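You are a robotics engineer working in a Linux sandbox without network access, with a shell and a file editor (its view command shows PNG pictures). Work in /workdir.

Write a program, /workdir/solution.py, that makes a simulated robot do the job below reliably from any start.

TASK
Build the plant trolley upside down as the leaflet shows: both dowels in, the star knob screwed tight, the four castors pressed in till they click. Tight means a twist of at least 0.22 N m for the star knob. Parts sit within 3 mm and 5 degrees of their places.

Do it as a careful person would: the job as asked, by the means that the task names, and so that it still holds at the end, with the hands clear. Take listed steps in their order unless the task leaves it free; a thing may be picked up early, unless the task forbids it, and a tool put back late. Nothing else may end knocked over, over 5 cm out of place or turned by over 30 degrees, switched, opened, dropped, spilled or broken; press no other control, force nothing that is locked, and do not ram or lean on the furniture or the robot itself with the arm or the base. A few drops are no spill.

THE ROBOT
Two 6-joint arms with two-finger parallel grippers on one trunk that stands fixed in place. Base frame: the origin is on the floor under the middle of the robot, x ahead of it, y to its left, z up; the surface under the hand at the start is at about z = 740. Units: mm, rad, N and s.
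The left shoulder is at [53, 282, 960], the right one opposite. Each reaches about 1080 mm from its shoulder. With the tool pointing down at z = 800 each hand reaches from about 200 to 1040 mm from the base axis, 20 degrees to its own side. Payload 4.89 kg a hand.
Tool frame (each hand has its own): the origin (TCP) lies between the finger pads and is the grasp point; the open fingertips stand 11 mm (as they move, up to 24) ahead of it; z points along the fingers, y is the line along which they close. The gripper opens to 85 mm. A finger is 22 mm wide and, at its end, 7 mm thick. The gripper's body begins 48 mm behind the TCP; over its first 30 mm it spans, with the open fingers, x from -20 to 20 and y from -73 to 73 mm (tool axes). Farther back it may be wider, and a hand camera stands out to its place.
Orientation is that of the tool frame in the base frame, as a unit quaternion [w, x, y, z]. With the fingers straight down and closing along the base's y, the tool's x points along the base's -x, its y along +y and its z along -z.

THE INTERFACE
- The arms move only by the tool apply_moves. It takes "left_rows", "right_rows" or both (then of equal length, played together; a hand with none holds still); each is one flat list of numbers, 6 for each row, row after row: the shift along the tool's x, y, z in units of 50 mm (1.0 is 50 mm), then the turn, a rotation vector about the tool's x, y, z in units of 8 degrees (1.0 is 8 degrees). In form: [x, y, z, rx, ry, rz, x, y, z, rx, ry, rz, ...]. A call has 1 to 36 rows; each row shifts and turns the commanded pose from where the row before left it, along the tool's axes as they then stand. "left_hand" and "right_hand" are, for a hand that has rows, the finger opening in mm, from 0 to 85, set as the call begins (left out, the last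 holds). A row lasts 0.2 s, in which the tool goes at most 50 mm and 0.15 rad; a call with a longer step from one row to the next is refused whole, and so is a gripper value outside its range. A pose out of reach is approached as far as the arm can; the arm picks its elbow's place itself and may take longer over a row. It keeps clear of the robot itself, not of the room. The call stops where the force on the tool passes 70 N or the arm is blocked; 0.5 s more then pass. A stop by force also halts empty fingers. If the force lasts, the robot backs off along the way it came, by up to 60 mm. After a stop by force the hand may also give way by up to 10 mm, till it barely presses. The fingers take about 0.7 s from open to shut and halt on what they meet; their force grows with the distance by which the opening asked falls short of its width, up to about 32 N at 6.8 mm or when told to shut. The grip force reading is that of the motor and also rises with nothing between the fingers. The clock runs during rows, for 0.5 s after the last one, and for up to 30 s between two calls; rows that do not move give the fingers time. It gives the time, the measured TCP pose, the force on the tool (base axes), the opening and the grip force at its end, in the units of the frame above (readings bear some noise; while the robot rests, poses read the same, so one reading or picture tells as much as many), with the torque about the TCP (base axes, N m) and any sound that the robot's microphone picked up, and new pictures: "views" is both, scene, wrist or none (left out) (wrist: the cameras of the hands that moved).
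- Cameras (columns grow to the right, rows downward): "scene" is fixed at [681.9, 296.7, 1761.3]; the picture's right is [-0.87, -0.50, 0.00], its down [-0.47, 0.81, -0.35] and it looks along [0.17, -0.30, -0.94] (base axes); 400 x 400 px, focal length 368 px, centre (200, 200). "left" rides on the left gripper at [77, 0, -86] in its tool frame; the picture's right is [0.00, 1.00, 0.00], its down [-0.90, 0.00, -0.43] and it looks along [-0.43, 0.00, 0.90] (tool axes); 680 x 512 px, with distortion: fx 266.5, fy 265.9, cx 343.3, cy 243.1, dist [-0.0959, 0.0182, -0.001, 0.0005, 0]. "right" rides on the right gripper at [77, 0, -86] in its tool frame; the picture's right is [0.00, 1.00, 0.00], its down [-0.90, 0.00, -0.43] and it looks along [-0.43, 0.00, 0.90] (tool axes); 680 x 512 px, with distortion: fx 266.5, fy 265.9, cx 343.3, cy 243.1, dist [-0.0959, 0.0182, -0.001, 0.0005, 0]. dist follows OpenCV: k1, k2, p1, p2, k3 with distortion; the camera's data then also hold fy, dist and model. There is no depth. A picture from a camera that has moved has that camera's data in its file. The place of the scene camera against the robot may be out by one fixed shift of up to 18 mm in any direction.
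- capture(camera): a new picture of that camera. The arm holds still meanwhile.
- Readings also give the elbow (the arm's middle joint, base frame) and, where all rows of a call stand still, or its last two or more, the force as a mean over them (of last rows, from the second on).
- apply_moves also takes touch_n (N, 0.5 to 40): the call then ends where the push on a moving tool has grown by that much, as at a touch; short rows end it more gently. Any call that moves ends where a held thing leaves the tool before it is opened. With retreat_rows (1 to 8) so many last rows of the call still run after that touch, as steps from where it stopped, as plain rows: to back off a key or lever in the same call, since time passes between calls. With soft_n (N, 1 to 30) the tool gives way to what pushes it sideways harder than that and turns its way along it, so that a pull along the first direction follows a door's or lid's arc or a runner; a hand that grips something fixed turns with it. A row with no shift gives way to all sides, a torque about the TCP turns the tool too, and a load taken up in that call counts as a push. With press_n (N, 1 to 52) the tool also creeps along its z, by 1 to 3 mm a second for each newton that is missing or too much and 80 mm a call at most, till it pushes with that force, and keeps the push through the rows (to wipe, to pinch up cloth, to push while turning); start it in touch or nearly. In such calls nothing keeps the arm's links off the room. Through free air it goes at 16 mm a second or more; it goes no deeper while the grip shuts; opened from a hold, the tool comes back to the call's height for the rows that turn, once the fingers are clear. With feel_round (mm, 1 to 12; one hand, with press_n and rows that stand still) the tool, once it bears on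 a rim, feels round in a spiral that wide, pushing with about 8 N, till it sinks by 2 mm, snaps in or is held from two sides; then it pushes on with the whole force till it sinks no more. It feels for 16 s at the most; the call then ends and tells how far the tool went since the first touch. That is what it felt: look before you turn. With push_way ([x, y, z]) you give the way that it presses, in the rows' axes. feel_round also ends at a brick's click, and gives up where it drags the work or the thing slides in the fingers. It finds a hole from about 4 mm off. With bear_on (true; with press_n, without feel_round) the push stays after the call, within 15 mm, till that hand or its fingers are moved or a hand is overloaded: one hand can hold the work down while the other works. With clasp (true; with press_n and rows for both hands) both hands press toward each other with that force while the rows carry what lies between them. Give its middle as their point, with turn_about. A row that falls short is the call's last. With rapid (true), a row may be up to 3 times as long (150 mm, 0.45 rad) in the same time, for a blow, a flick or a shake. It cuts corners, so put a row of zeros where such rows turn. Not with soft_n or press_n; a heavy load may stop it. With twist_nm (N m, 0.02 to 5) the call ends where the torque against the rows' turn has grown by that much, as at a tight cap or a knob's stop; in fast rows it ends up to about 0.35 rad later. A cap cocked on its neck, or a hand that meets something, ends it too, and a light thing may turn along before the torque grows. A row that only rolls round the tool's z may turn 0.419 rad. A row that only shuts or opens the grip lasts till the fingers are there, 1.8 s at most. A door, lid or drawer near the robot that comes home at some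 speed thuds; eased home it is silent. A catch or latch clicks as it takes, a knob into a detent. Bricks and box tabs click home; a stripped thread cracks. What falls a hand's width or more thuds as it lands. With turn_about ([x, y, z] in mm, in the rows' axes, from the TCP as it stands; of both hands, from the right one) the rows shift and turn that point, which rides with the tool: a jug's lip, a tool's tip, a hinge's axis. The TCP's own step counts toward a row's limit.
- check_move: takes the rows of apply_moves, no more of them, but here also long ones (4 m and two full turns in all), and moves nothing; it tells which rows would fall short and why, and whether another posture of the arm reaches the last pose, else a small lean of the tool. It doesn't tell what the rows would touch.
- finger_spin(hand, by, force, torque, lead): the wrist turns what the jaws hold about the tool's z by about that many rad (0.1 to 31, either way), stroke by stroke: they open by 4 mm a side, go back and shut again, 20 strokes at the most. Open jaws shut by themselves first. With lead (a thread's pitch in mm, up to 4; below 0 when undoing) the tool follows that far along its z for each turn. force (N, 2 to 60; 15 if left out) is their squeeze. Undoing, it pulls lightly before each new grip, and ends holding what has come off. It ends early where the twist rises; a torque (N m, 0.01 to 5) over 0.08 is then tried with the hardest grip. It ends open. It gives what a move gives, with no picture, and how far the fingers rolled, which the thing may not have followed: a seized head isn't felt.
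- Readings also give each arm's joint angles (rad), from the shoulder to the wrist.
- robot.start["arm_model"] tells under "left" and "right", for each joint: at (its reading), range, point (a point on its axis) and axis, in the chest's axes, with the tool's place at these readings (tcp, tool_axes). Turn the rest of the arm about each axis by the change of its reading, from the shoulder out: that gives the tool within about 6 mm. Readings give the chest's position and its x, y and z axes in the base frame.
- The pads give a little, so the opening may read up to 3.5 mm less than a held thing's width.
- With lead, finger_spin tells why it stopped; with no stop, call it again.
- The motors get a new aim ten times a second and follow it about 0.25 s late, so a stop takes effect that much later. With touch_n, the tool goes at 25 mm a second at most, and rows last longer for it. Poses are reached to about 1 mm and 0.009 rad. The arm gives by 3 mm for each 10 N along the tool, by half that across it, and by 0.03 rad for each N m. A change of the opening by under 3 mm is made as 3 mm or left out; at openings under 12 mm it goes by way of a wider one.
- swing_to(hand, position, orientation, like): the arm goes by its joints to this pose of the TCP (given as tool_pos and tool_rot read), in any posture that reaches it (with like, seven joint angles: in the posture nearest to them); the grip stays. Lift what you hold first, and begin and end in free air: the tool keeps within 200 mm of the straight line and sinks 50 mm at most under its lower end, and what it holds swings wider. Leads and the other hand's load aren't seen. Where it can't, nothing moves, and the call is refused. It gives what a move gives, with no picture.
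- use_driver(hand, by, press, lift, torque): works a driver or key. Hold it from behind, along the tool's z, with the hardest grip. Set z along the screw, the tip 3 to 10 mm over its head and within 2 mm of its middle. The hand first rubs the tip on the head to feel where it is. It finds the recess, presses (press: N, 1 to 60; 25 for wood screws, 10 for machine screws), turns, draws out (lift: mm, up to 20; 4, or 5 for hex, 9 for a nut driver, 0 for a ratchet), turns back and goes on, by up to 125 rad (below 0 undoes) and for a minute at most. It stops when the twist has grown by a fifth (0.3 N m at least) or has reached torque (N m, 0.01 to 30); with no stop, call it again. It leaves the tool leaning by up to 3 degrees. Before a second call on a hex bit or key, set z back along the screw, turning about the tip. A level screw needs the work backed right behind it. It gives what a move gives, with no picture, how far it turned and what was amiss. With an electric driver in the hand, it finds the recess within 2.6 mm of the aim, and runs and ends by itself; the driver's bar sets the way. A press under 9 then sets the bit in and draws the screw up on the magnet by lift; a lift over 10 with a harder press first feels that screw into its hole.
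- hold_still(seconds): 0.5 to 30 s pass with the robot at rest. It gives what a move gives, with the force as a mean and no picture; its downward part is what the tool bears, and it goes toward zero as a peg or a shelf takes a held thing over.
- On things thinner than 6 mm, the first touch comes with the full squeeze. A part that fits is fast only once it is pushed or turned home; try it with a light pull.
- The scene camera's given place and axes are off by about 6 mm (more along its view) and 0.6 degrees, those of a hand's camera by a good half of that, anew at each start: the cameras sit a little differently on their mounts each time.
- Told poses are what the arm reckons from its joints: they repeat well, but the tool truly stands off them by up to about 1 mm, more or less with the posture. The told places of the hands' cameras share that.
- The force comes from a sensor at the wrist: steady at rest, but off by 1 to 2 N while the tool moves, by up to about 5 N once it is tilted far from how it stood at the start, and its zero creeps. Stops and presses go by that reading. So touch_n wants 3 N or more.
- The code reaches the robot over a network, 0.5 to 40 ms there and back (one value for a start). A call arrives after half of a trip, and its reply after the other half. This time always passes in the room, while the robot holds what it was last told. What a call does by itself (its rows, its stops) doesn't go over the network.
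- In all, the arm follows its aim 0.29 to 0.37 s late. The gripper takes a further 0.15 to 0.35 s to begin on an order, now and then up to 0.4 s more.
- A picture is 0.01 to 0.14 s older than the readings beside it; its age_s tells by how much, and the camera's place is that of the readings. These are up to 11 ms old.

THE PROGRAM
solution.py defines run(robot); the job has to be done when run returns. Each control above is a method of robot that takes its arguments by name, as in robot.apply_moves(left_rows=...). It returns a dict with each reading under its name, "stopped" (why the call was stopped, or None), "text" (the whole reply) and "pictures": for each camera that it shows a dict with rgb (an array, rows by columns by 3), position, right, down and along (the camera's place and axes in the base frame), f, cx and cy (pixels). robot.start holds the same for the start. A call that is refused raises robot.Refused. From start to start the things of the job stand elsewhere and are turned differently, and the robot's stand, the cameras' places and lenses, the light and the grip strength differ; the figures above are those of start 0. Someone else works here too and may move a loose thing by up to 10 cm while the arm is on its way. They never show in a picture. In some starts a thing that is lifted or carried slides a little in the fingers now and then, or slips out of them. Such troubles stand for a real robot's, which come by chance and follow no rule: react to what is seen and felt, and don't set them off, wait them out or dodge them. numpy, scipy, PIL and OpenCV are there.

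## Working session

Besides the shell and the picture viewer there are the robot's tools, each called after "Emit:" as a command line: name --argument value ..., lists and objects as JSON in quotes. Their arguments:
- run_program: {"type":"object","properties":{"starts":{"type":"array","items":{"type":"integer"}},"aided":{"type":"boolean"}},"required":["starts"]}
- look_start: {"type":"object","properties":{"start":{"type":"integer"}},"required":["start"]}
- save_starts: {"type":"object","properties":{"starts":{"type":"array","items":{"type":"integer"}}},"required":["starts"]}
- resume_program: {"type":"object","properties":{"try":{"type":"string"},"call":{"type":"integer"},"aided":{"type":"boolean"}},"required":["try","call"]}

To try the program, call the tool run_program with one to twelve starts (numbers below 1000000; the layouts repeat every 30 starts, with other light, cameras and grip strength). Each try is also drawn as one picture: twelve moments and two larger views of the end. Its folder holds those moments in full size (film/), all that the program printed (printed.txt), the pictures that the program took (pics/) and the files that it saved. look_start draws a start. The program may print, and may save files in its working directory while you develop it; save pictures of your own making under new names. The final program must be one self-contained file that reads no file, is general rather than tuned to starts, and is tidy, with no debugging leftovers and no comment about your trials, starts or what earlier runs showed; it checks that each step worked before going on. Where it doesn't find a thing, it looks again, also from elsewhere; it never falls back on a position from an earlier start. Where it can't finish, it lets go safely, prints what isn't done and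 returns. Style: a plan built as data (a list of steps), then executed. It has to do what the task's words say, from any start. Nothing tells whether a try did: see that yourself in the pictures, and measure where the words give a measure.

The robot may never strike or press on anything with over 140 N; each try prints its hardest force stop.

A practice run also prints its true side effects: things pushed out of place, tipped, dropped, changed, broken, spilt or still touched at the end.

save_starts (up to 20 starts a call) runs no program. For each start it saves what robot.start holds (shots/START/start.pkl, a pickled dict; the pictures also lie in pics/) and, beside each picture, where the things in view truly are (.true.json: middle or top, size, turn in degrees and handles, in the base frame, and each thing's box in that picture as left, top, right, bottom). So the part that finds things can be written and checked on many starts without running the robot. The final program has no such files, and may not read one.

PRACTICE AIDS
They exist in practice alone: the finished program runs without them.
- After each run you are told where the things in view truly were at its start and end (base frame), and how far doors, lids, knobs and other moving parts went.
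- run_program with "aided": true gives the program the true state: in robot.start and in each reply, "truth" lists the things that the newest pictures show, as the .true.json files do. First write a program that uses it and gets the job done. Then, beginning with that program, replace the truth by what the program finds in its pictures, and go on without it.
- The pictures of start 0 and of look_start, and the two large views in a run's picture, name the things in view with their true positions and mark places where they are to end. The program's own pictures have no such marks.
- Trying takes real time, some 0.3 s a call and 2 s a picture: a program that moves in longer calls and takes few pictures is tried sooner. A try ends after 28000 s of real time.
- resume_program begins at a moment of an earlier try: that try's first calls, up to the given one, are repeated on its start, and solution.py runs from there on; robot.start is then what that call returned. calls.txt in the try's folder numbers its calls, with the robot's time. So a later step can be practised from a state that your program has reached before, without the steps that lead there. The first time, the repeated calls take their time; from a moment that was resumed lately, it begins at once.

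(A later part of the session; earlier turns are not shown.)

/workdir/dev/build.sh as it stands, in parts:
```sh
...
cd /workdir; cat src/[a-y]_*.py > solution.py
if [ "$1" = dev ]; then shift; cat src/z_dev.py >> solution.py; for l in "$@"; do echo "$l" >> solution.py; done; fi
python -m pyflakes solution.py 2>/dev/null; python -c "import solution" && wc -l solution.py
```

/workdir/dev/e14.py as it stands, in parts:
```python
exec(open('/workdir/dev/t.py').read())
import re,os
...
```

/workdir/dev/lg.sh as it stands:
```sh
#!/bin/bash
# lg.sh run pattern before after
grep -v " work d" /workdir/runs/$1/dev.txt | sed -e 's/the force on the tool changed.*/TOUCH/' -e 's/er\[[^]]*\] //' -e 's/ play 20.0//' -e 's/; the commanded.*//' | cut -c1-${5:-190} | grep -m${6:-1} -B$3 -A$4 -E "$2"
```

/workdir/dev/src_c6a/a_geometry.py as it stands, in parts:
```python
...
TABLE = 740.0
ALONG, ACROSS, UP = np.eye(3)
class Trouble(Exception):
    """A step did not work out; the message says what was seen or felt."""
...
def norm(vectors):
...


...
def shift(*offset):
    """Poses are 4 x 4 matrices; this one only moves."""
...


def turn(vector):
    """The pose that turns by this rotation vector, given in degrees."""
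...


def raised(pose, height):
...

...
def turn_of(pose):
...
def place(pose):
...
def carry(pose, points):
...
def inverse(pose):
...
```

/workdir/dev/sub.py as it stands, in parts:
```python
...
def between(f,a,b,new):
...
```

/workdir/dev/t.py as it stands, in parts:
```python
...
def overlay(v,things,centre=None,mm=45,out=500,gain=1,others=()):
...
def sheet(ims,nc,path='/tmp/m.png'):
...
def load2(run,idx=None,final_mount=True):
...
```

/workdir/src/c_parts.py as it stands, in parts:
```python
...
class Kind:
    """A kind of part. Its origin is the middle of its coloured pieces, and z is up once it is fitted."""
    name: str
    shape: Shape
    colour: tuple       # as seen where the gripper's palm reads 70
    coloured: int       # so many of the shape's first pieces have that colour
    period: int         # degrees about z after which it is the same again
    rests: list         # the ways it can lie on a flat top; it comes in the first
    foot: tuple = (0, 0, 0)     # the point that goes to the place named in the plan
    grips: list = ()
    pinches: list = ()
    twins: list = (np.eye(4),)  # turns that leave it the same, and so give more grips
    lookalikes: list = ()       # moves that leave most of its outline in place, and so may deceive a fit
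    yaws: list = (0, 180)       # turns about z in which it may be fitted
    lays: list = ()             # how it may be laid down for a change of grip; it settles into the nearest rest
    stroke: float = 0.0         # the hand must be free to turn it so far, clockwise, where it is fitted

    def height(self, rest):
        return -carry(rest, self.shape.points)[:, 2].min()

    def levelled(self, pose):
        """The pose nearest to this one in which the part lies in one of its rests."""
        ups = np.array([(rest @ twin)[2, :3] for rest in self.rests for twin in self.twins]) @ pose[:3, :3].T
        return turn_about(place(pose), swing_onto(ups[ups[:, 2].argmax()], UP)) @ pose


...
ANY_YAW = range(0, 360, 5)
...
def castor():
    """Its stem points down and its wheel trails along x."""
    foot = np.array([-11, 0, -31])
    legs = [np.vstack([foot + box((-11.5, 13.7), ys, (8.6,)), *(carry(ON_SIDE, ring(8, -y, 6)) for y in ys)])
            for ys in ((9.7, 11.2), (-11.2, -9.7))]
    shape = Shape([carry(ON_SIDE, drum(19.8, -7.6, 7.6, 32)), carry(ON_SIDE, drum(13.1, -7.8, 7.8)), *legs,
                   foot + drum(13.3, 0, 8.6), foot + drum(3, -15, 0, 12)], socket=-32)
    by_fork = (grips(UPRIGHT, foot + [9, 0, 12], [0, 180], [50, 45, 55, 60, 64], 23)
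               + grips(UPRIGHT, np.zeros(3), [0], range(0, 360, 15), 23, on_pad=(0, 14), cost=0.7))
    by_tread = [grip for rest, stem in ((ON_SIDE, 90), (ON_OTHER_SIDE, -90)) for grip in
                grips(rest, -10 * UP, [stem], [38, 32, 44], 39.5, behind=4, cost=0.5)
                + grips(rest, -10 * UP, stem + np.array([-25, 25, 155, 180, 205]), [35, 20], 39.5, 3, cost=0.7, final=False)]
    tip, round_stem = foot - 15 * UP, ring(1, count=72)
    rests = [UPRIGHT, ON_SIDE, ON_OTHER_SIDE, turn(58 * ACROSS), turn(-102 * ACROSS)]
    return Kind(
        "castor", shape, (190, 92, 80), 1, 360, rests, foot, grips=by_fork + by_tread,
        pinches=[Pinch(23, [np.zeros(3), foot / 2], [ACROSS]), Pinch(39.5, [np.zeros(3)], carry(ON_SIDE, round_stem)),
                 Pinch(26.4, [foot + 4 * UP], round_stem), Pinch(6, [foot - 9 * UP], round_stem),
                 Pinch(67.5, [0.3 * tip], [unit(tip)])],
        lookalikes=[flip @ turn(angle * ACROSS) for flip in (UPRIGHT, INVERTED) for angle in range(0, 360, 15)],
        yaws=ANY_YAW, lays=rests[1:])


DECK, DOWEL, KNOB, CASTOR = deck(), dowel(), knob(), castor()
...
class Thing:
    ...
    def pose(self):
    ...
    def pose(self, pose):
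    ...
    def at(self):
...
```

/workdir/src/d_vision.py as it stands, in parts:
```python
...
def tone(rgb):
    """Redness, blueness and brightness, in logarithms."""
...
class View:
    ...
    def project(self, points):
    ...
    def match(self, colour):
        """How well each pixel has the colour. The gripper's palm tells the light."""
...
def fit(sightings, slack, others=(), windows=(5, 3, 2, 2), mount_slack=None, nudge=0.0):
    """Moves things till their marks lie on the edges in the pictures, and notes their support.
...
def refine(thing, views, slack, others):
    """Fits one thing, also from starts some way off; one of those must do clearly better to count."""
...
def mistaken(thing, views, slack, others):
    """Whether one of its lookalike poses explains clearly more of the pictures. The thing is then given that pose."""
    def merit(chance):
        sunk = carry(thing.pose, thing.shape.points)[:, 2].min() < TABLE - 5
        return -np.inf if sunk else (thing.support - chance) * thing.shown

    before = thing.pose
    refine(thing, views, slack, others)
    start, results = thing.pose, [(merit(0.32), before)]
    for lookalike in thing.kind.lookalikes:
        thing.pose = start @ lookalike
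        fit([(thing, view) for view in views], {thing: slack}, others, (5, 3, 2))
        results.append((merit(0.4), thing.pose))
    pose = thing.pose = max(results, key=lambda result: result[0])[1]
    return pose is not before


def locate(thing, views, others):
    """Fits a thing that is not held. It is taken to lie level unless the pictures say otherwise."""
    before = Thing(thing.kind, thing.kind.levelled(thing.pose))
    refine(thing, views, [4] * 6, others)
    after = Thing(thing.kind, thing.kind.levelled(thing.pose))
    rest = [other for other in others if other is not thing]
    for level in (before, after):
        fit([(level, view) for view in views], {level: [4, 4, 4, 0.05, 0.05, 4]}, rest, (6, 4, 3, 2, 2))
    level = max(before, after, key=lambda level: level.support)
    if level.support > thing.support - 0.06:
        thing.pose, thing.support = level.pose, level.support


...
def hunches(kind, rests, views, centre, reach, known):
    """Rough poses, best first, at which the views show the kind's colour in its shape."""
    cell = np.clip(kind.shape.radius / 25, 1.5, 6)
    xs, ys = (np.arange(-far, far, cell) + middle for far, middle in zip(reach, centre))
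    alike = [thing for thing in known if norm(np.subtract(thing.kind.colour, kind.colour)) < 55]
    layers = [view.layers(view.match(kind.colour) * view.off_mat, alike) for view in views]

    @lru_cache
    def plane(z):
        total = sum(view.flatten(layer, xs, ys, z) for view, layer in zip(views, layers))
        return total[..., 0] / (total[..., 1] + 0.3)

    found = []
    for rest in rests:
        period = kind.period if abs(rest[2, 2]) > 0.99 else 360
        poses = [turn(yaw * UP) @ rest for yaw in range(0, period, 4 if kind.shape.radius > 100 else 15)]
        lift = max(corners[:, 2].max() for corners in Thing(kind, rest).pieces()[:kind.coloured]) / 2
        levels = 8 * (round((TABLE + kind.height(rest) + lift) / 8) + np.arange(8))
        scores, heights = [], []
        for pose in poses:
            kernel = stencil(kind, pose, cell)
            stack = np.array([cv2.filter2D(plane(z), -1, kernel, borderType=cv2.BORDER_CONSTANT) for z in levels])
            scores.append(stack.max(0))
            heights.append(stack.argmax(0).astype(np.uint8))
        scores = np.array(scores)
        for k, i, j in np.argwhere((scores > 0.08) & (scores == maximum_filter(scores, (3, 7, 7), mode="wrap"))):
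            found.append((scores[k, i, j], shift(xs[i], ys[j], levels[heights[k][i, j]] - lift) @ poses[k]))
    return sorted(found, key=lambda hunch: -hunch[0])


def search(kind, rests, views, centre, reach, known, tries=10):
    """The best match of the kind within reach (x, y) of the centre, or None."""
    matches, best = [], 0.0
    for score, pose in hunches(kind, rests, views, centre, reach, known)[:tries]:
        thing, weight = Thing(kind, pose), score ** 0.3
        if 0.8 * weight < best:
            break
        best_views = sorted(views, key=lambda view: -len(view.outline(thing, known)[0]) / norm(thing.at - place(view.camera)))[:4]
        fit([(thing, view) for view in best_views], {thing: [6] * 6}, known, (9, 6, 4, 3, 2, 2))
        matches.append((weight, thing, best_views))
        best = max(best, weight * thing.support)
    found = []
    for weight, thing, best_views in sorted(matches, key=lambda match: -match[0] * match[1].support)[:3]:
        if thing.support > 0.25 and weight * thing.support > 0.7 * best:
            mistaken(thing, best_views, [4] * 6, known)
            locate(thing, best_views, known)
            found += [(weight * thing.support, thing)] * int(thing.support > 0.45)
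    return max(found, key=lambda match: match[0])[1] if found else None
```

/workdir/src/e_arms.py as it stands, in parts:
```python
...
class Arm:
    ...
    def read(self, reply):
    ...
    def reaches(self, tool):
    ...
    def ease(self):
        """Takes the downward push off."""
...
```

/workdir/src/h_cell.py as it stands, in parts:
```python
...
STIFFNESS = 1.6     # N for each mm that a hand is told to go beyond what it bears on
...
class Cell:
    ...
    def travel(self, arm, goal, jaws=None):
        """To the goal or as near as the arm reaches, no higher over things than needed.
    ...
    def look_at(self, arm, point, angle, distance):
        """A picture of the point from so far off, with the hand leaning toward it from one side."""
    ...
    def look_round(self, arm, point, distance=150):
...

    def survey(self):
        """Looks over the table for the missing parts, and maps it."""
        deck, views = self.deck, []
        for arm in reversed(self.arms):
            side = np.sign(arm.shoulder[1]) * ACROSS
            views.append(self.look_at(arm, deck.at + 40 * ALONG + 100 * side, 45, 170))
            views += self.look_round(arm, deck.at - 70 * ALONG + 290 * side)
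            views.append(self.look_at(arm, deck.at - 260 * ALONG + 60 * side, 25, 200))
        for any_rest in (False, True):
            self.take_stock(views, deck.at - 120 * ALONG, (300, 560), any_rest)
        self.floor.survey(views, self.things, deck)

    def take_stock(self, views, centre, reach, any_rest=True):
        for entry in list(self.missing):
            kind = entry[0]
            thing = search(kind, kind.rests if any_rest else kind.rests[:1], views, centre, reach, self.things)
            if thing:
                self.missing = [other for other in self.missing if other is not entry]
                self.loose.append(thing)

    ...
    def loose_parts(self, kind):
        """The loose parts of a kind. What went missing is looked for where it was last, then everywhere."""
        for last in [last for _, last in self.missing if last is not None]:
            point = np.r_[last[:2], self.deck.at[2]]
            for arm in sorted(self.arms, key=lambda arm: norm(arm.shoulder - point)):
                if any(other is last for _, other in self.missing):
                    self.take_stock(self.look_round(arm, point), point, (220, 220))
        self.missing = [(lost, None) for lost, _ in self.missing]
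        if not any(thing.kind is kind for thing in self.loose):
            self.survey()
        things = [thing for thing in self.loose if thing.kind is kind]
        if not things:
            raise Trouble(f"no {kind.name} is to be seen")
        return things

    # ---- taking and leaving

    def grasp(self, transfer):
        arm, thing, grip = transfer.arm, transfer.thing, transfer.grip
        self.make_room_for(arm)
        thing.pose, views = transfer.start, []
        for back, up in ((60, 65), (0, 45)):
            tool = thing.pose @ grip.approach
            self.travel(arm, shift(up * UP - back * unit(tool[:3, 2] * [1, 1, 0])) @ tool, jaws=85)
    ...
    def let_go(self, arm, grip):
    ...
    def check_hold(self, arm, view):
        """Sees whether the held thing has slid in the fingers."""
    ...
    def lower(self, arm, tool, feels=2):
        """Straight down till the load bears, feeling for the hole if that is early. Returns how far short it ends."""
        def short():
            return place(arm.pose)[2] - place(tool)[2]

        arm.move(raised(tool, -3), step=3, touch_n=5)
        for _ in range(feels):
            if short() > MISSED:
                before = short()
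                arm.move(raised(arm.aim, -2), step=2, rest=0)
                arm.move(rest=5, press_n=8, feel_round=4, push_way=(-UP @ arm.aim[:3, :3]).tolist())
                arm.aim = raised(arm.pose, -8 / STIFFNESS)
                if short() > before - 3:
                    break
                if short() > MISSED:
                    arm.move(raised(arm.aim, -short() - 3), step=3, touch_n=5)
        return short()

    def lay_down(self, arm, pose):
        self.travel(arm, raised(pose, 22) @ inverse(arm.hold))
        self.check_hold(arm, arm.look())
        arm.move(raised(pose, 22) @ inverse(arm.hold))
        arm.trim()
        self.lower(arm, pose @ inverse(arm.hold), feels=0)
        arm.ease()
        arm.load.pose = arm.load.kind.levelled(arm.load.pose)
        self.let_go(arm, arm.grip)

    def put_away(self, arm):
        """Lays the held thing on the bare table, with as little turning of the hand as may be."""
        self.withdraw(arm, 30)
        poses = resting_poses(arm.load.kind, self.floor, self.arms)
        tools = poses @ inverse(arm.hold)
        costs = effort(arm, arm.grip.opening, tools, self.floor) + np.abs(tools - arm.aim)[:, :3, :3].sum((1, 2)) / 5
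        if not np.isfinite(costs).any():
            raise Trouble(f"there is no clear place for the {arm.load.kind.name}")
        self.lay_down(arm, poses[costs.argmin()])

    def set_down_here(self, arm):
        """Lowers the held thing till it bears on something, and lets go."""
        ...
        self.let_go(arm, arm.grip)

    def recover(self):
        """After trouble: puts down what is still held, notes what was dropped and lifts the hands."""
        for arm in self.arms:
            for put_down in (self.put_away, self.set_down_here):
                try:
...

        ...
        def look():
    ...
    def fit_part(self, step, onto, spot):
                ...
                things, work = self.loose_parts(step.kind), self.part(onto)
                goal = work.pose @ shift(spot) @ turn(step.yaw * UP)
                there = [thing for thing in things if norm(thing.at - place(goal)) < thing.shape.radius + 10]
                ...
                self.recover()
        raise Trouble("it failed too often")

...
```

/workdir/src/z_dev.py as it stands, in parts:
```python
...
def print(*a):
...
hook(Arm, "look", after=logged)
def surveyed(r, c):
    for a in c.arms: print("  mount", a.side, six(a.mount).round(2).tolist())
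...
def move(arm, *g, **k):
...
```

```bash
cd /workdir && sed -n '509,516p' runs/029_start24/calls.txt | cut -c1-400; dev/lg.sh 029_start30 "did not click" 0 26 | tail -22; echo; dev/lg.sh 029_start28 "castor is not where" 4 14
```

```text
509 1164.2 s apply_moves
510 1165.0 s apply_moves
511 1165.8 s apply_moves
512 1166.8 s apply_moves
513 1169.0 s apply_moves
514 1171.8 s apply_moves
515 1174.6 s apply_moves
516 1179.5 s apply_moves
  [490 1081s] r  p[719. -91. 786.] e[-0.2 -0.4  7.9] F[ 0.7 -5.   5.4]  gap 22.9 spare 0 roll -153  
  [491 1082s] r  p[718.3 -91.  786.7] e[-0.9 -0.3  8.6] F[ 2.1 -1.2  5.4]  gap 22.9 spare -0 roll -154  
  [492 1083s] r touch_n=5 p[718.5 -90.4 786.1] e[0. 0. 0.] F[ 1.1 -2.4  0.8]  gap 22.9 spare -0 roll -153 TOUCH
  [494 1087s] r  p[ 704.5 -112.4  815.9] e[ -3.1 -17.5  -6.6] F[ 2.2 -2.2  0. ]  gap 42.9 spare 26 roll -153  
PLAN castor [ 716.8 -100.5  785.1] right cost 0.51 w 23 gc 0.0 askew 0 | az -100 lean 52 cam -0.8 spare 45 roll -141 -> [955.8 -69.1 818.2] az 58 lean 50 cam 0.8 spare 95 roll -138 
  v95 located castor at [724.5 -96.3 786.6] yaw 79.3 tilt 102.0 sup 0.10 | err [ 13.1 -12.4  27.1] true yaw 96.0 tilt 101 <<<<
press in the castors: the castor is not where it was
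  [504 1117s] l jaws=85 p[648.2  -8.1 922. ] e[-2.2  0.3 -0.4] F[-1.3 -1.7 -2.2]  gap 85.1 spare 300 roll 150  
PLAN castor [711.2 -85.5 759.1] right cost 0.55 w 23 gc 0.1 askew 0 | az -96 lean 45 cam -0.7 spare 73 roll -142 -> [955.8 -69.1 818.2] az 58 lean 55 cam 0.8 spare 100 roll -141 
  v101 located castor at [711.9 -83.7 761.7] yaw 105.7 tilt 98.2 sup 0.74 | err [0.4 0.3 1.4] true yaw 96.0 tilt 101
  [519 1146s] r jaws=0 p[712.2 -78.2 771.8] e[ 0.   0.2 -0.5] F[ 1.6 -1.7  1.4]  gap 23.3 spare 75 roll -139  
  v102 hold d[ 1.   0.   0.6  0.   0.  -0. ] castor at [ 932.3 -106.5  858.5] yaw -122.2 tilt 0.3 sup 0.75 | err [ 0.5 -0.7  1.4] true yaw -122.0 tilt 3
  v103 hold d[-0.   0.1 -0.   0.  -0.  -0. ] castor at [956.2 -69.3 840.8] yaw -122.6 tilt 0.2 sup 0.75 | err [ 0.5 -0.4  1.7] true yaw -122.0 tilt 3
  [528 1162s] r touch_n=5 p[949.1 -78.6 836.9] e[0. 0. 0.] F[-2.2  0.2 -3.2]  gap 22.9 spare 102 roll -140 TOUCH
  [530 1181s] r press_n=8 p[952.1 -80.1 824.1] e[  3.   -1.5 -10.9] F[-2.6 -3.3  5.5]  gap 22.9 spare 100 roll -142  
  [531 1183s] r  p[952.  -81.  822.8] e[-0.1 -0.9 15.2] F[-3.9 -4.9 20.7]  gap 22.9 spare 100 roll -143  snap
  [532 1184s] r  p[952.3 -80.4 823.2] e[ 0.2 -0.4  0.9] F[-2.2 -3.4 -1.3]  gap 22.9 spare 99 roll -143  snap
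  v105 located castor at [958.4 -70.  819.4] yaw -123.1 tilt 0.0 sup 0.76 | err [ 0.6 -1.1  0.3] true yaw -123.0 tilt 0
  mount left [2.29, 1.32, -8.19, -0.12, 0.04, -0.07]
  mount right [3.83, 3.32, 4.05, -0.22, -0.29, 0.3]
  found deck [966.2  39.  769. ] -91.7 0.0 0.8
  found dowel [967.9  99.  772. ] -76.8 0.0 0.61

  v88 located castor at [961.7 131.3 819.8] yaw -137.5 tilt 0.0 sup 0.74 | err [ 0.4 -1.2  0.7] true yaw -137.0 tilt 0
PLAN castor [ 797.3 -219.2  775.3] right cost 1.41 w 23 gc 0.1 askew 0 | az 137 lean 6 cam 0.1 spare 148 roll -104 -> [959.5 -71.9 818.5] az 82 lean 55 cam 0.8 spare 42 roll -104 
  v90 MISTAKEN -> castor at [ 801.2 -222.   768.9] yaw 67.5 tilt 70.4 sup 0.38 | err [7.6 1.6 1.4] true yaw -165.0 tilt 84 <<<<
  v90 located castor at [ 801.  -222.4  768.5] yaw 64.6 tilt 72.9 sup 0.42 | err [7.3 1.5 1.5] true yaw -165.0 tilt 84 <<<<
press in the castors: the castor is not where it was
PLAN castor [ 982.3 -132.4  766.4] right cost 4.83 w 67.5 play 20 gc 1.3 askew 12 | az 72 lean 50 cam 0.8 spare 61 roll -115 -> [635.  150.  753.3] az 107 lean 50 cam 0.8 spare 202 roll -97 
  v94 located castor at [ 982.1 -132.5  767.8] yaw -106.9 tilt 90.0 sup 0.71 | err [ 0.2 -0.5 -0.2] true yaw -105.0 tilt 94
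  [472 1108s] r jaws=0 p[ 968.4 -131.1  774.2] e[ 0.4 -0.1  1.3] F[-0.6  2.4  2.1]  gap 65.9 spare 62 roll -116  
  v95 MISTAKEN -> castor at [635.  146.  775.3] yaw -74.9 tilt 89.5 sup 0.43 | err [ 0.8 -0.2 -0.9] true yaw -70.0 tilt 94
  v95 hold d[  0.1  -1.6   0.6 -11.6  -2.4   9. ] castor at [634.9 145.9 775.5] yaw -74.7 tilt 89.4 sup 0.61 | err [ 0.7 -0.4 -0.7] true yaw -70.0 tilt 94
  [479 1121s] r touch_n=5 p[625.2 140.3 759.4] e[0. 0. 0.] F[0.2 2.7 0.7]  gap 65.9 spare 151 roll -73 TOUCH
PLAN castor [635.5 149.6 752.7] left cost 1.18 w 39.5 gc 0.5 askew 0 | az -150 lean 38 cam -0.6 spare 173 roll -152 -> [960.5 -72.  818.5] az -3 lean 52 cam 0.8 spare 43 roll -165 
  v97 located castor at [635.4 152.5 751.3] yaw -55.8 tilt 92.7 sup 0.69 | err [ 1.3  2.  -1.1] true yaw -54.0 tilt 94 <<<<
  [493 1155s] l jaws=0 p[643.9 158.1 765.2] e[ 0.4  0.1 -0.1] F[-2.  -1.7 -0.1]  gap 39.6 spare 175 roll -150  
  [495 1161s] l jaws=None p[899.6 -70.6 866.9] e[-1.6 -1.2 -1.2] F[2.9 0.2 2.1]  gap 39.6 spare 85 roll -164  
  v98 hold d[-2.2 -0.3  0.5 -0.  -1.4  0. ] castor at [915.  -69.5 856.4] yaw -92.6 tilt 1.2 sup 0.63 | err [-0.2  1.7 -0.7] true yaw -92.0 tilt 2
  v99 hold d[ 0.  -0.1  0.1 -0.   0.1  0. ] castor at [961.9 -69.5 842.1] yaw -92.4 tilt 0.4 sup 0.64 | err [ 0.1  1.8 -1. ] true yaw -92.0 tilt 2
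  [503 1173s] l touch_n=5 p[947.1 -69.2 831.6] e[-0.4  0.   0.8] F[ 3.7 -0.2  5. ]  gap 39.6 spare 45 roll -166  
  [504 1175s] l  p[947.1 -69.9 828.9] e[-0.4 -0.7 13.8] F[ 3.5 -0.4 24.7]  gap 39.6 spare 44 roll -166  snap
```

```bash
cd /workdir && grep -n "DROP of the castor" -A3 runs/029_start30/dev.txt | cut -c1-150; grep -n "DROP of the castor" -A3 runs/029_start28/dev.txt | cut -c1-150; cat > dev/e13.py <<'E'
exec(open('/workdir/dev/t.py').read())
ims=[]
for run,c,idx in (('029_start30',(894,90,783),range(76,84)),('029_start28',(792,-207,760),range(86,96))):
  V=load2(run,idx);n=0
  for i,v in V.items():
    px=v.project(np.array(c,float))
    if 20<px[0]<660 and 20<px[1]<400 and n<4 and not v.e['load']:
        ts=[t for t in v.things if t.kind is CASTOR and norm(t.at-c)<40]
        im=overlay(v,ts,c,mm=60,out=320);cv2.putText(im,str(i),(5,20),0,.7,(255,255,255),2);ims.append(im);n+=1
  while len(ims)%4: ims.append(ims[0]*0)
sheet(ims,4)
E
rm -f /tmp/m.png; python dev/e13.py
```

```text
136:press in the castors: PRACTICE DROP of the castor near [927.7 101.8 861.8]
137-  [391 866s] r jaws=None p[ 619.  -460.8 1027.5] e[-1.  -0.7 -2.6] er[ 0.1  0.  -0. ] F[ 0.  -0.4 -1. ]  gap 52.9 spare 363 roll -147  
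138-  [398 883s] l jaws=None p[ 620.2  458.9 1032.2] e[ 0.2 -1.   2.1] er[0.1 0.1 0.2] F[-0.7 -1.2 -1. ]  gap 85.1 spare 360 roll 147  
139-  [400 889s] r jaws=85 p[852.8  17.5 925.5] e[0.4 0.5 2. ] er[ 0.2 -0.3 -0.2] F[-1.4 -0.1 -1.1]  gap 84.7 spare 122 roll -152  
118:press in the castors: PRACTICE DROP of the castor near [942.6 -86.4 844.5]
119-  [351 837s] r jaws=85 p[ 851.4 -154.8  920.8] e[-1.3  0.7 -1.9] er[-0.3  0.2  0. ] F[-1.3  1.1  0.9]  gap 85.3 spare 191 roll -151  
120-PLAN castor [ 844.7 -312.   802.2] right cost 3.14 w 23 play 20.0 gc 0.1 askew 0 | az -90 lean 55 cam 0.8 spare 75 roll 68 -> [635.  150.  759.8] 
121-  v69 located castor at [ 844.5 -312.5  802.9] yaw -90.3 tilt 0.0 sup 0.67 | err [-0.5 -1.3 -0.2] true yaw -90.0 tilt 0
--
123:press in the castors: PRACTICE DROP of the castor near [ 775.7 -159.1  812.7]
124-  [373 900s] l jaws=85 p[712.4 -65.2 920.4] e[ 0.7  0.2 -2.3] er[ 0.2 -0.1  0.1] F[ 1.8 -0.3  0.9]  gap 84.8 spare 214 roll 151  
125-PLAN castor [ 924.6 -311.9  802.5] right cost 3.84 w 23 play 20.0 gc 0.7 askew 0 | az 104 lean 0 cam 0.0 spare 50 roll -89 -> [720.    0.  759.8] 
126-  [378 923s] l jaws=None p[ 621.2  460.5 1028.4] e[ 1.1  0.4 -1.6] er[-0.4  0.1 -0.1] F[ 1.6 -0.2  1.4]  gap 84.8 spare 361 roll 146  
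```

View /tmp/m.png

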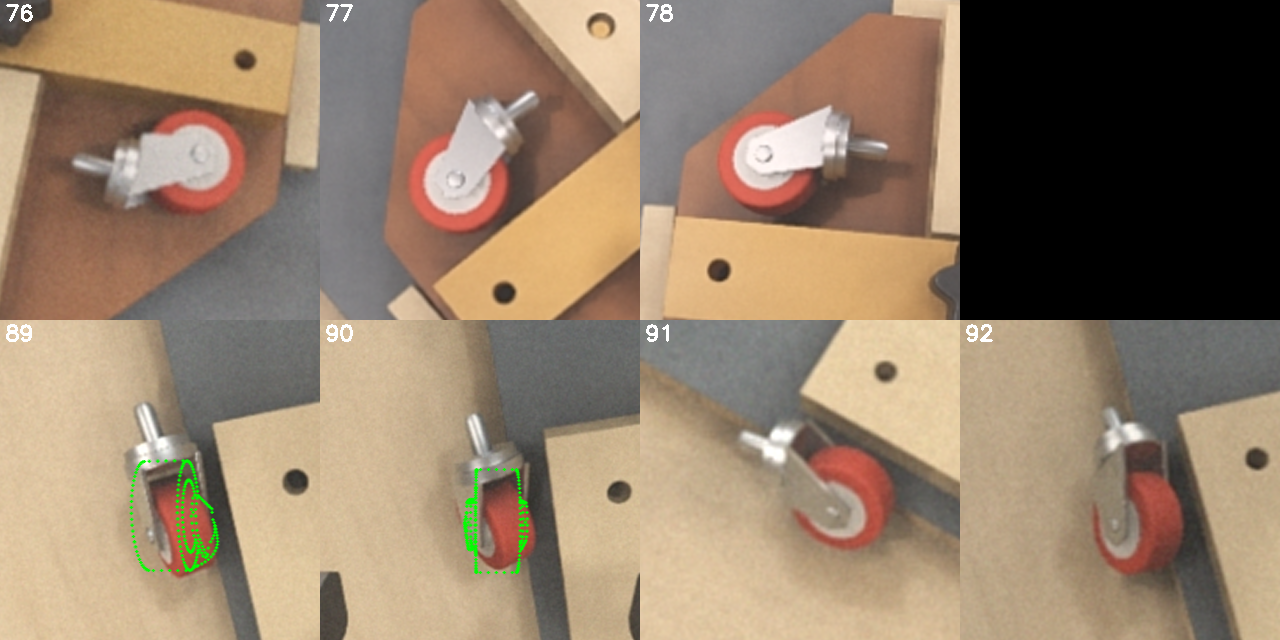

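```bash
cd /workdir && cat > dev/slides.py <<'E'
import re,glob,sys,numpy as np
for f in sorted(glob.glob('/workdir/runs/0[2-9]*/dev.txt')):
    if f[14:17]<sys.argv[1]: continue
    for l in open(f):
        m=re.search(r'v(\d+) hold d\[([^]]*)\] (.*?) at .* tilt ([\d.]+) sup ([\d.]+) \| err \[([^]]*)\] true yaw \S+ tilt (\d+)',l)
        if m and m[3]==sys.argv[2]:
            d=np.array(m[2].split(),float)
            if np.hypot(d[0],d[2])>2 and float(m[4])<30: print(f[14:25],m[1],'d',d[[0,2,4]],'est',m[4],'true',m[7],'sup',m[5])
E
python dev/slides.py 025 castor; echo; python dev/slides.py 025 "star knob"; echo; python dev/slides.py 025 dowel
```

```text
027_start12 51 d [-11.5  -0.3  10.3] est 10.5 true 40 sup 0.42
027_start12 52 d [-9.1  2.   5.1] est 5.1 true 50 sup 0.60
027_start12 53 d [ 1.8  2.4 -9.2] est 9.1 true 55 sup 0.61
027_start16 51 d [-3.8  3.5  0.8] est 0.7 true 0 sup 0.75
027_start17 63 d [-3.7  2.9  1.1] est 1.3 true 1 sup 0.74
028_start18 112 d [-3.6  2.1 -1.4] est 1.7 true 1 sup 0.51
028_start20 79 d [-1.2 -2.5  4.5] est 4.6 true 3 sup 0.75
028_start24 107 d [-1.4 -3.2  4.2] est 4.2 true 3 sup 0.64
028_start24 119 d [-0.2  2.   1.3] est 1.3 true 3 sup 0.74
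028_start24 137 d [3.1 5.2 0.6] est 0.6 true 12 sup 0.76
028_start24 159 d [ 0.6  2.9 -4.4] est 4.4 true 11 sup 0.74
028_start24 177 d [-1.   3.7 -8.3] est 8.3 true 47 sup 0.75
028_start25 78 d [-1.5 -2.3  5.6] est 5.5 true 3 sup 0.72
029_start24 110 d [-2.4  4.  -1.7] est 1.5 true 5 sup 0.60
029_start24 118 d [-1.8  1.  -1.4] est 1.4 true 2 sup 0.55
029_start26 83 d [ 4.3 -2.2 -7.4] est 7.9 true 9 sup 0.60
029_start28 79 d [-7.3  1.3  2.3] est 2.5 true 1 sup 0.68
029_start28 85 d [-4.   2.9  0.1] est 0.1 true 0 sup 0.72
029_start28 98 d [-2.2  0.5 -1.4] est 1.2 true 2 sup 0.63
029_start30 89 d [-2.9  2.5 -4.3] est 4.4 true 0 sup 0.77

026_start18 58 d [-2.5  2.1  0.7] est 0.9 true 0 sup 0.76
026_start19 54 d [-4.5  3.   1.2] est 1.2 true 11 sup 0.77
026_start19 61 d [-2.8  2.   1.3] est 1.3 true 3 sup 0.78

026_start17 24 d [ 1.8 -1.9  0.9] est 1.0 true 3 sup 0.41
026_start18 20 d [ 2.4 -2.5  0. ] est 0.2 true 0 sup 0.52
026_start18 36 d [-2.4  3.3 -1. ] est 1.0 true 0 sup 0.72
026_start19 29 d [-2.8  2.1 -6.4] est 6.5 true 1 sup 0.45
026_start20 20 d [ 2.7 -3.3 -0. ] est 0.4 true 1 sup 0.66
027_start12 15 d [-3.7  5.1 -1.1] est 1.2 true 0 sup 0.70
027_start12 21 d [-3.2  2.6 -1. ] est 1.3 true 0 sup 0.69
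027_start16 15 d [-3.3  5.  -1. ] est 0.8 true 0 sup 0.67
027_start16 21 d [-2.7  4.9 -0.6] est 0.7 true 3 sup 0.70
027_start17 16 d [ 2.7 -2.5 -0.2] est 0.3 true 1 sup 0.68
027_start21 15 d [-3.   3.  -0.8] est 0.8 true 1 sup 0.74
028_start20 29 d [ -3.2   2.9 -10.2] est 10.3 true 1 sup 0.58
028_start20 33 d [ 2.8 -3.  -0.4] est 0.5 true 1 sup 0.71
028_start24 29 d [-0.3 -6.4  4. ] est 4.2 true 178 sup 0.46
028_start25 29 d [-2.5  4.  -1. ] est 1.2 true 0 sup 0.71
029_start24 29 d [-2.6  2.7 -0.5] est 0.4 true 2 sup 0.74
029_start26 20 d [ 2.7 -3.3  1. ] est 0.9 true 3 sup 0.68
029_start28 15 d [-2.9  4.4 -0.6] est 0.6 true 0 sup 0.72
029_start28 21 d [-2.4  2.2 -0.6] est 0.4 true 1 sup 0.71
```

```bash
cd /workdir && python - <<'E'
from dev.sub import *
between("d_vision.py", '''    def merit(chance):''', '''def locate(thing''', '''    before = thing.pose
    refine(thing, views, slack, others)
    start, results = thing.pose, []
    for index, lookalike in enumerate([np.eye(4), *thing.kind.lookalikes]):
        thing.pose = start @ lookalike
        fit([(thing, view) for view in views], {thing: slack}, others, (5, 3, 2))
        sunk = carry(thing.pose, thing.shape.points)[:, 2].min() < TABLE - 5
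        results.append((-np.inf if sunk else (thing.support - (0.4 if index else 0.32)) * thing.shown, thing.pose))
    best = max(results, key=lambda result: result[0])[1]
    change = inverse(start) @ best
    differs = norm(place(change)) > 5 or norm(turn_of(change)) > 14
    thing.pose = best if differs else before
    return differs


''')
sub("d_vision.py", "norm(np.subtract(thing.kind.colour, kind.colour)) < 55]", "norm(tone(thing.kind.colour) - tone(kind.colour)) < 0.3]")
sub("d_vision.py", "known, tries=10)", "known, tries=16)")
sub("d_vision.py", "-match[0] * match[1].support)[:3]", "-match[0] * match[1].support)[:4]")
sub("c_parts.py", '''    yaws: list = (0, 180) ''', '''    leanings: list = ()         # further ways in which it may lie, against an edge
    yaws: list = (0, 180) ''')
sub("c_parts.py", '''        yaws=ANY_YAW, lays=rests[1:])''', '''        leanings=[turn(angle * ALONG) @ turn(80 * ACROSS) for angle in (-60, -30, 30, 60)],
        yaws=ANY_YAW, lays=rests[1:])''')
sub("h_cell.py", "kind.rests if any_rest else kind.rests[:1], views", "[*kind.rests, *kind.leanings] if any_rest else kind.rests[:1], views")
sub("h_cell.py", '''                arm.aim = raised(arm.pose, -8 / STIFFNESS)
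''', '''                arm.aim = raised(arm.pose, 0 if arm.stopped else -8 / STIFFNESS)
''')
between("h_cell.py", "    def lay_down(self", "    def put_away(self", '''    def set_down(self, arm):
        """Lowers the held thing till it bears on something, and lets go."""
        thing = arm.load
        self.lower(arm, raised(arm.aim, TABLE - thing.at[2]), feels=0)
        arm.ease()
        thing.pose = thing.kind.levelled(thing.pose)
        self.let_go(arm, arm.grip)

    def lay_down(self, arm, pose):
        self.travel(arm, raised(pose, 22) @ inverse(arm.hold))
        self.check_hold(arm, arm.look())
        if not arm.holds_askew and arm.reaches(pose @ inverse(arm.hold)):
            arm.move(raised(pose, 22) @ inverse(arm.hold))
        self.set_down(arm)

''')
between("h_cell.py", "    def set_down_here(self", "    def recover(self", "")
sub("h_cell.py", "self.set_down_here", "self.set_down")
sub("h_cell.py", '''    def survey(self):
        """Looks over the table for the missing parts, and maps it."""
        deck, views = self.deck, []
        for arm in reversed(self.arms):
            side = np.sign(arm.shoulder[1]) * ACROSS
            views.append(self.look_at(arm, deck.at + 40 * ALONG + 100 * side, 45, 170))
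            views += self.look_round(arm, deck.at - 70 * ALONG + 290 * side)
            views.append(self.look_at(arm, deck.at - 260 * ALONG + 60 * side, 25, 200))
''', '''    def survey(self, farther_out=0):
        """Looks over the table for the missing parts, and maps it."""
        deck, views = self.deck, []
        for arm in reversed(self.arms):
            side = np.sign(arm.shoulder[1]) * ACROSS
            middle = deck.at + farther_out * side
            views.append(self.look_at(arm, middle + 40 * ALONG + 100 * side, 45, 170))
            views += self.look_round(arm, middle - 70 * ALONG + 290 * side)
            views.append(self.look_at(arm, middle - 260 * ALONG + 60 * side, 25, 200))
''')
between("h_cell.py", '''        if not any(thing.kind is kind for thing in self.loose):''', "    # ---- taking", '''        for farther_out in (0, -90, 110):
            if not any(thing.kind is kind for thing in self.loose):
                self.survey(farther_out)
        return [thing for thing in self.loose if thing.kind is kind]

''')
sub("h_cell.py", '''                goal = work.pose @ shift(spot)''', '''                if not things:
                    break
                goal = work.pose @ shift(spot)''')
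sub("h_cell.py", '''        raise Trouble("it failed too often")''', '''        raise Trouble(f"no {step.kind.name} was found that could be fitted")''')
sub("z_dev.py", "def surveyed(r, c):", "def surveyed(r, c, *a):")
E
cat > dev/e17.py <<'E'
exec(open('/workdir/dev/t.py').read())
for run,c,idx in (('029_start30',(927,101,770),(76,77)),('029_start28',(801,-222,770),(91,92)),('029_start28',(775,-159,770),(70,71)),('028_start24',(977,-32,770),(92,93))):
    V=load2(run,idx);vs=list(V.values());known=[t for t in vs[0].things if not(t.kind is CASTOR and norm(t.at[:2]-c[:2])<5)]
    t0=time.time()
    t=search(CASTOR,[*CASTOR.rests,*CASTOR.leanings],vs,np.array(c),(220,220),known)
    print(run,idx,t and (carry(t.pose,np.array([[-2.25,0,-13.1]])),t.pose[2,:3],t.support),round(time.time()-t0,1),[ (x['centre'],x['tilt']) for x in vs[-1].e['truth'] if 'castor' in x['name'] and x['tilt']>20])
E
python dev/e17.py
```

```text
029_start30 (76, 77) (array([[894.28,  90.01, 780.73]]), array([ 0.,  1., -0.]), np.float64(0.7412834289216576)) 8.0 [([895.0, 91.0, 783.0], 94)]
029_start28 (91, 92) (array([[ 793.42, -212.45,  760.97]]), array([-0.83, -0.55,  0.07]), np.float64(0.7266938488024073)) 8.1 [([970.0, -126.0, 768.0], 94), ([794.0, -212.0, 761.0], 84)]
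029_start28 (70, 71) (array([[ 793.18, -212.31,  760.32]]), array([-0.86, -0.5 ,  0.13]), np.float64(0.7346214157081157)) 8.2 [([970.0, -126.0, 768.0], 94), ([793.0, -212.0, 760.0], 82)]
028_start24 (92, 93) (array([[1048.72, -156.71,  769.62]]), array([ 0.98,  0.  , -0.21]), np.float64(0.6113710952347566)) 11.1 [([1046.0, -155.0, 775.0], 101)]
```

```bash
cd /workdir; ls; wc -l src/*; cat dev/build.sh; cat src/z_dev.py
```

```text
dev
dev.txt
kin.py
pics
runs
shots
solution.py
src
start0
truth.py
   91 src/a_geometry.py
  103 src/b_shapes.py
  183 src/c_parts.py
  274 src/d_vision.py
  147 src/e_arms.py
   67 src/f_floor.py
  118 src/g_planner.py
  432 src/h_cell.py
   42 src/i_plan.py
  112 src/z_dev.py
 1569 total
#!/bin/bash
# build.sh            -> final program;  build.sh dev ['python line' ...] -> with logging
cd /workdir; cat src/[a-y]_*.py > solution.py
if [ "$1" = dev ]; then shift; cat src/z_dev.py >> solution.py; for l in "$@"; do echo "$l" >> solution.py; done; fi
python -m pyflakes solution.py 2>/dev/null; python -c "import solution" && wc -l solution.py


# ================= development only
import pickle, time, traceback
np.set_printoptions(precision=1, suppress=True, linewidth=220)
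LOG, TRUTH, CALLS = [], [], [0]
NAMES = {"deck": "trolley deck", "dowel": "locating dowel", "castor": "stem castor"}
TRUE_CENTRE = {"deck": (0, 0, 6), "star knob": (0, 0, -5.2), "castor": (-2.25, 0, -13.1)}
DROPS = {}      # {kind name: number of practice drops}
SEED = None
STOP_AFTER = None
import builtins, random
OUT = open("dev.txt", "w")
def print(*a):
    builtins.print(*a, file=OUT, flush=True)
    s = " ".join(map(str, a))
    if not s.startswith(("  ", "PLAN", "done")): builtins.print(s[:600])
def six(M): return np.r_[place(M), turn_of(M)]
def true_off(thing):
    c = carry(thing.pose, np.array([TRUE_CENTRE.get(thing.kind.name, (0, 0, 0))], float))[0]
    s = f"{thing.kind.name} at {thing.at} yaw {bearing(thing.pose[:3,0]):.1f} tilt {tilt_of(thing.pose):.1f} sup {thing.support:.2f}"
    t = [x for x in TRUTH if x["name"] == NAMES.get(thing.kind.name, thing.kind.name)]
    if not t: return s
    x = min(t, key=lambda x: norm(np.array(x["centre"]) - c))
    d = c - x["centre"]
    return s + f" | err {d} true yaw {x['yaw']} tilt {x['tilt']}" + (" <<<<" if norm(d) > 2.5 else "")
class Spy:
    def __init__(s, r): s.r = r; s.start = r.start; s.Refused = r.Refused
    def __getattr__(s, n):
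        def f(**k):
            o = getattr(s.r, n)(**k); CALLS[0] += 1; s.last = o
            if n == "capture":
                t = o.get("truth"); TRUTH[:] = (t["things"] if isinstance(t, dict) else t) or []
            return o
        return f
def say(arm, tag):
    print(f"  [{CALLS[0]} {arm.robot.last['clock']:.0f}s] {arm.side[0]} {tag} p{place(arm.pose)} e{place(arm.pose)-place(arm.aim)} er{turn_of(arm.pose@inverse(arm.aim))} F{arm.force} {"T"+str(arm.torque.round(2).tolist()) if VERBOSE[0] else ""} gap {arm.gap} spare {arm.posture(arm.pose)[1]:.0f} roll {arm.posture(arm.pose)[2]:.0f}", (arm.stopped or "").split("): ")[-1][:50 if "touch" in tag else 90], arm.heard)
def hook(owner, name, before=None, after=None):
    old = getattr(owner, name) if owner else globals()[name]
    def new(*a, **k):
        if before: before(*a, **k)
        r = old(*a, **k)
        if after: after(r, *a, **k)
        return r
    setattr(owner, name, new) if owner else globals().__setitem__(name, new)
def logged(view, arm):
    pic = arm.robot.last["pictures"][arm.side]
    LOG.append(dict(hand=arm.side, pic={**pic, "rgb": cv2.imencode(".png", pic["rgb"])[1]}, p=place(arm.pose), R=arm.pose[:3, :3], gap=arm.gap, truth=list(TRUTH), mount=arm.mount, call=CALLS[0],
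                    things=[(t.kind.name, t.pose) for t in CELL[0].things], load=arm.load and (arm.load.kind.name, arm.hold)))
CELL = []
hook(Cell, "__init__", after=lambda r, c, *a: CELL.append(c))
hook(Arm, "look", after=logged)
def surveyed(r, c, *a):
    for a in c.arms: print("  mount", a.side, six(a.mount).round(2).tolist())
    for t in c.things: print("  found", t.kind.name, t.at, round(bearing(t.pose[:3, 0]), 1), round(tilt_of(t.pose), 1), round(t.support, 2))
    print("  missing", [k.name for k, _ in c.missing], "views", len(LOG), "cpu", round(time.process_time()))
    if STOP_AFTER == "survey": raise KeyboardInterrupt
hook(Cell, "survey", after=surveyed)
def chosen(t, *a):
    if not t: return
    g = t.grip; f = lambda T: f"az {bearing(T[:3,2]):.0f} lean {180-tilt_of(T):.0f} cam {T[2,0]:.1f} spare {t.arm.posture(T)[1]:.0f} roll {t.arm.posture(T)[2]:.0f}"
    print(f"PLAN {t.thing.kind.name} {t.thing.at} {t.arm.side} cost {t.cost:.2f} w {g.width} play {g.play} gc {g.cost:.1f} askew {norm(turn_of(inverse(g.tool)@g.approach)):.0f} | {f(t.start@g.approach)} -> {place(t.end)} {f(t.end@g.tool)}", "" if t.final else "LAY DOWN")
hook(None, "best_transfer", after=chosen)
hook(None, "mistaken", after=lambda r, t, *a: r and CELL and t in CELL[0].things and print(f"  v{len(LOG)-1} MISTAKEN ->", true_off(t)))
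_locate = locate
def locate(thing, views, others):
    _locate(thing, views, others)
    if CELL and thing in CELL[0].things: print(f"  v{len(LOG)-1} located", true_off(thing))
hook(Cell, "check_hold", before=lambda c, a, v: setattr(a, "h0", a.hold), after=lambda r, c, a, v: print(f"  v{len(LOG)-1} hold d{six(a.hold@inverse(a.h0))}", true_off(a.load)))
WORK=[0]
hook(Cell,"offer",before=lambda c,a,s,w,seat:WORK.__setitem__(0,w))
_refine = refine
def refine(thing, views, slack, others):
    p = thing.pose; _refine(thing, views, slack, others)
    if CELL and thing in CELL[0].fitted and (len(views)==1 and thing is WORK[0] or thing.support<.6): print(f"  v{len(LOG)-1} work d{thing.at-place(p)}", true_off(thing))
_move = Arm.move
RNG = random.Random()
CHANCE = 1.0
def move(arm, *g, **k):
    if arm.load and not hasattr(arm.load, "fell"): arm.load.fell = RNG.random() > CHANCE
    if arm.load and DROPS.get(arm.load.kind.name, 0) > 0 and not getattr(arm.load, "fell", 0) and "touch_n" not in k and (k.get("step") == 8 and k.get("rest") == 0 and RNG.random() < 0.35 or len(g) > 4):
        DROPS[arm.load.kind.name] -= 1; arm.load.fell = 1
        n = RNG.randrange(2, len(g) - 1) if len(g) > 4 else 1
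        _move(arm, *g[:n], **{**k, "rest": 0})
        thing = arm.load; arm.load = None
        _move(arm, *g[n:n + 2], jaws=min(85, arm.gap + 30), rest=3)
        thing.pose = arm.pose @ arm.hold; arm.dropped.append(thing)
        raise Trouble(f"PRACTICE DROP of the {thing.kind.name} near {thing.at}")
    try: _move(arm, *g, **k)
    finally:
        quiet = "twist_nm" in k and not arm.stopped or (k.get("jaws") and k.get("wait") == 5) or (k.get("touch_n") == 8 and not arm.stopped)
        if not quiet and (arm.stopped or k.get("jaws") == 0 or "touch_n" in k or "press_n" in k or k.get("step") == 4 or arm.heard or norm(place(arm.pose) - place(arm.aim)) > 2 and k.get("rest") != 0 or (VERBOSE[0] and len(g) == 1)):
            say(arm, " ".join(f"{a}={b}" for a, b in k.items() if a in ("jaws", "touch_n", "press_n", "twist_nm")))
            if "snap" not in arm.heard: arm.heard = ""
Arm.move = move
VERBOSE = [0]
_screw = Cell.screw_tight
def screw(c, a, h):
    VERBOSE[0] = 1
    try: _screw(c, a, h)
    finally: VERBOSE[0] = 0
PLAN[3].fasten = screw
hook(Cell, "confirm", before=lambda c, a, *r: setattr(a, "heard", ""))
_run = run
def run(robot):
    seed = SEED or int(time.time() * 1000) % 100000; RNG.seed(seed); print("  seed", seed)
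    try: _run(Spy(robot))
    except KeyboardInterrupt: pass
    except Exception: print(traceback.format_exc())
    finally:
        print("calls", CALLS[0], "views", len(LOG), "cpu", round(time.process_time()))
        pickle.dump(LOG, open("log.pkl", "wb"))
```

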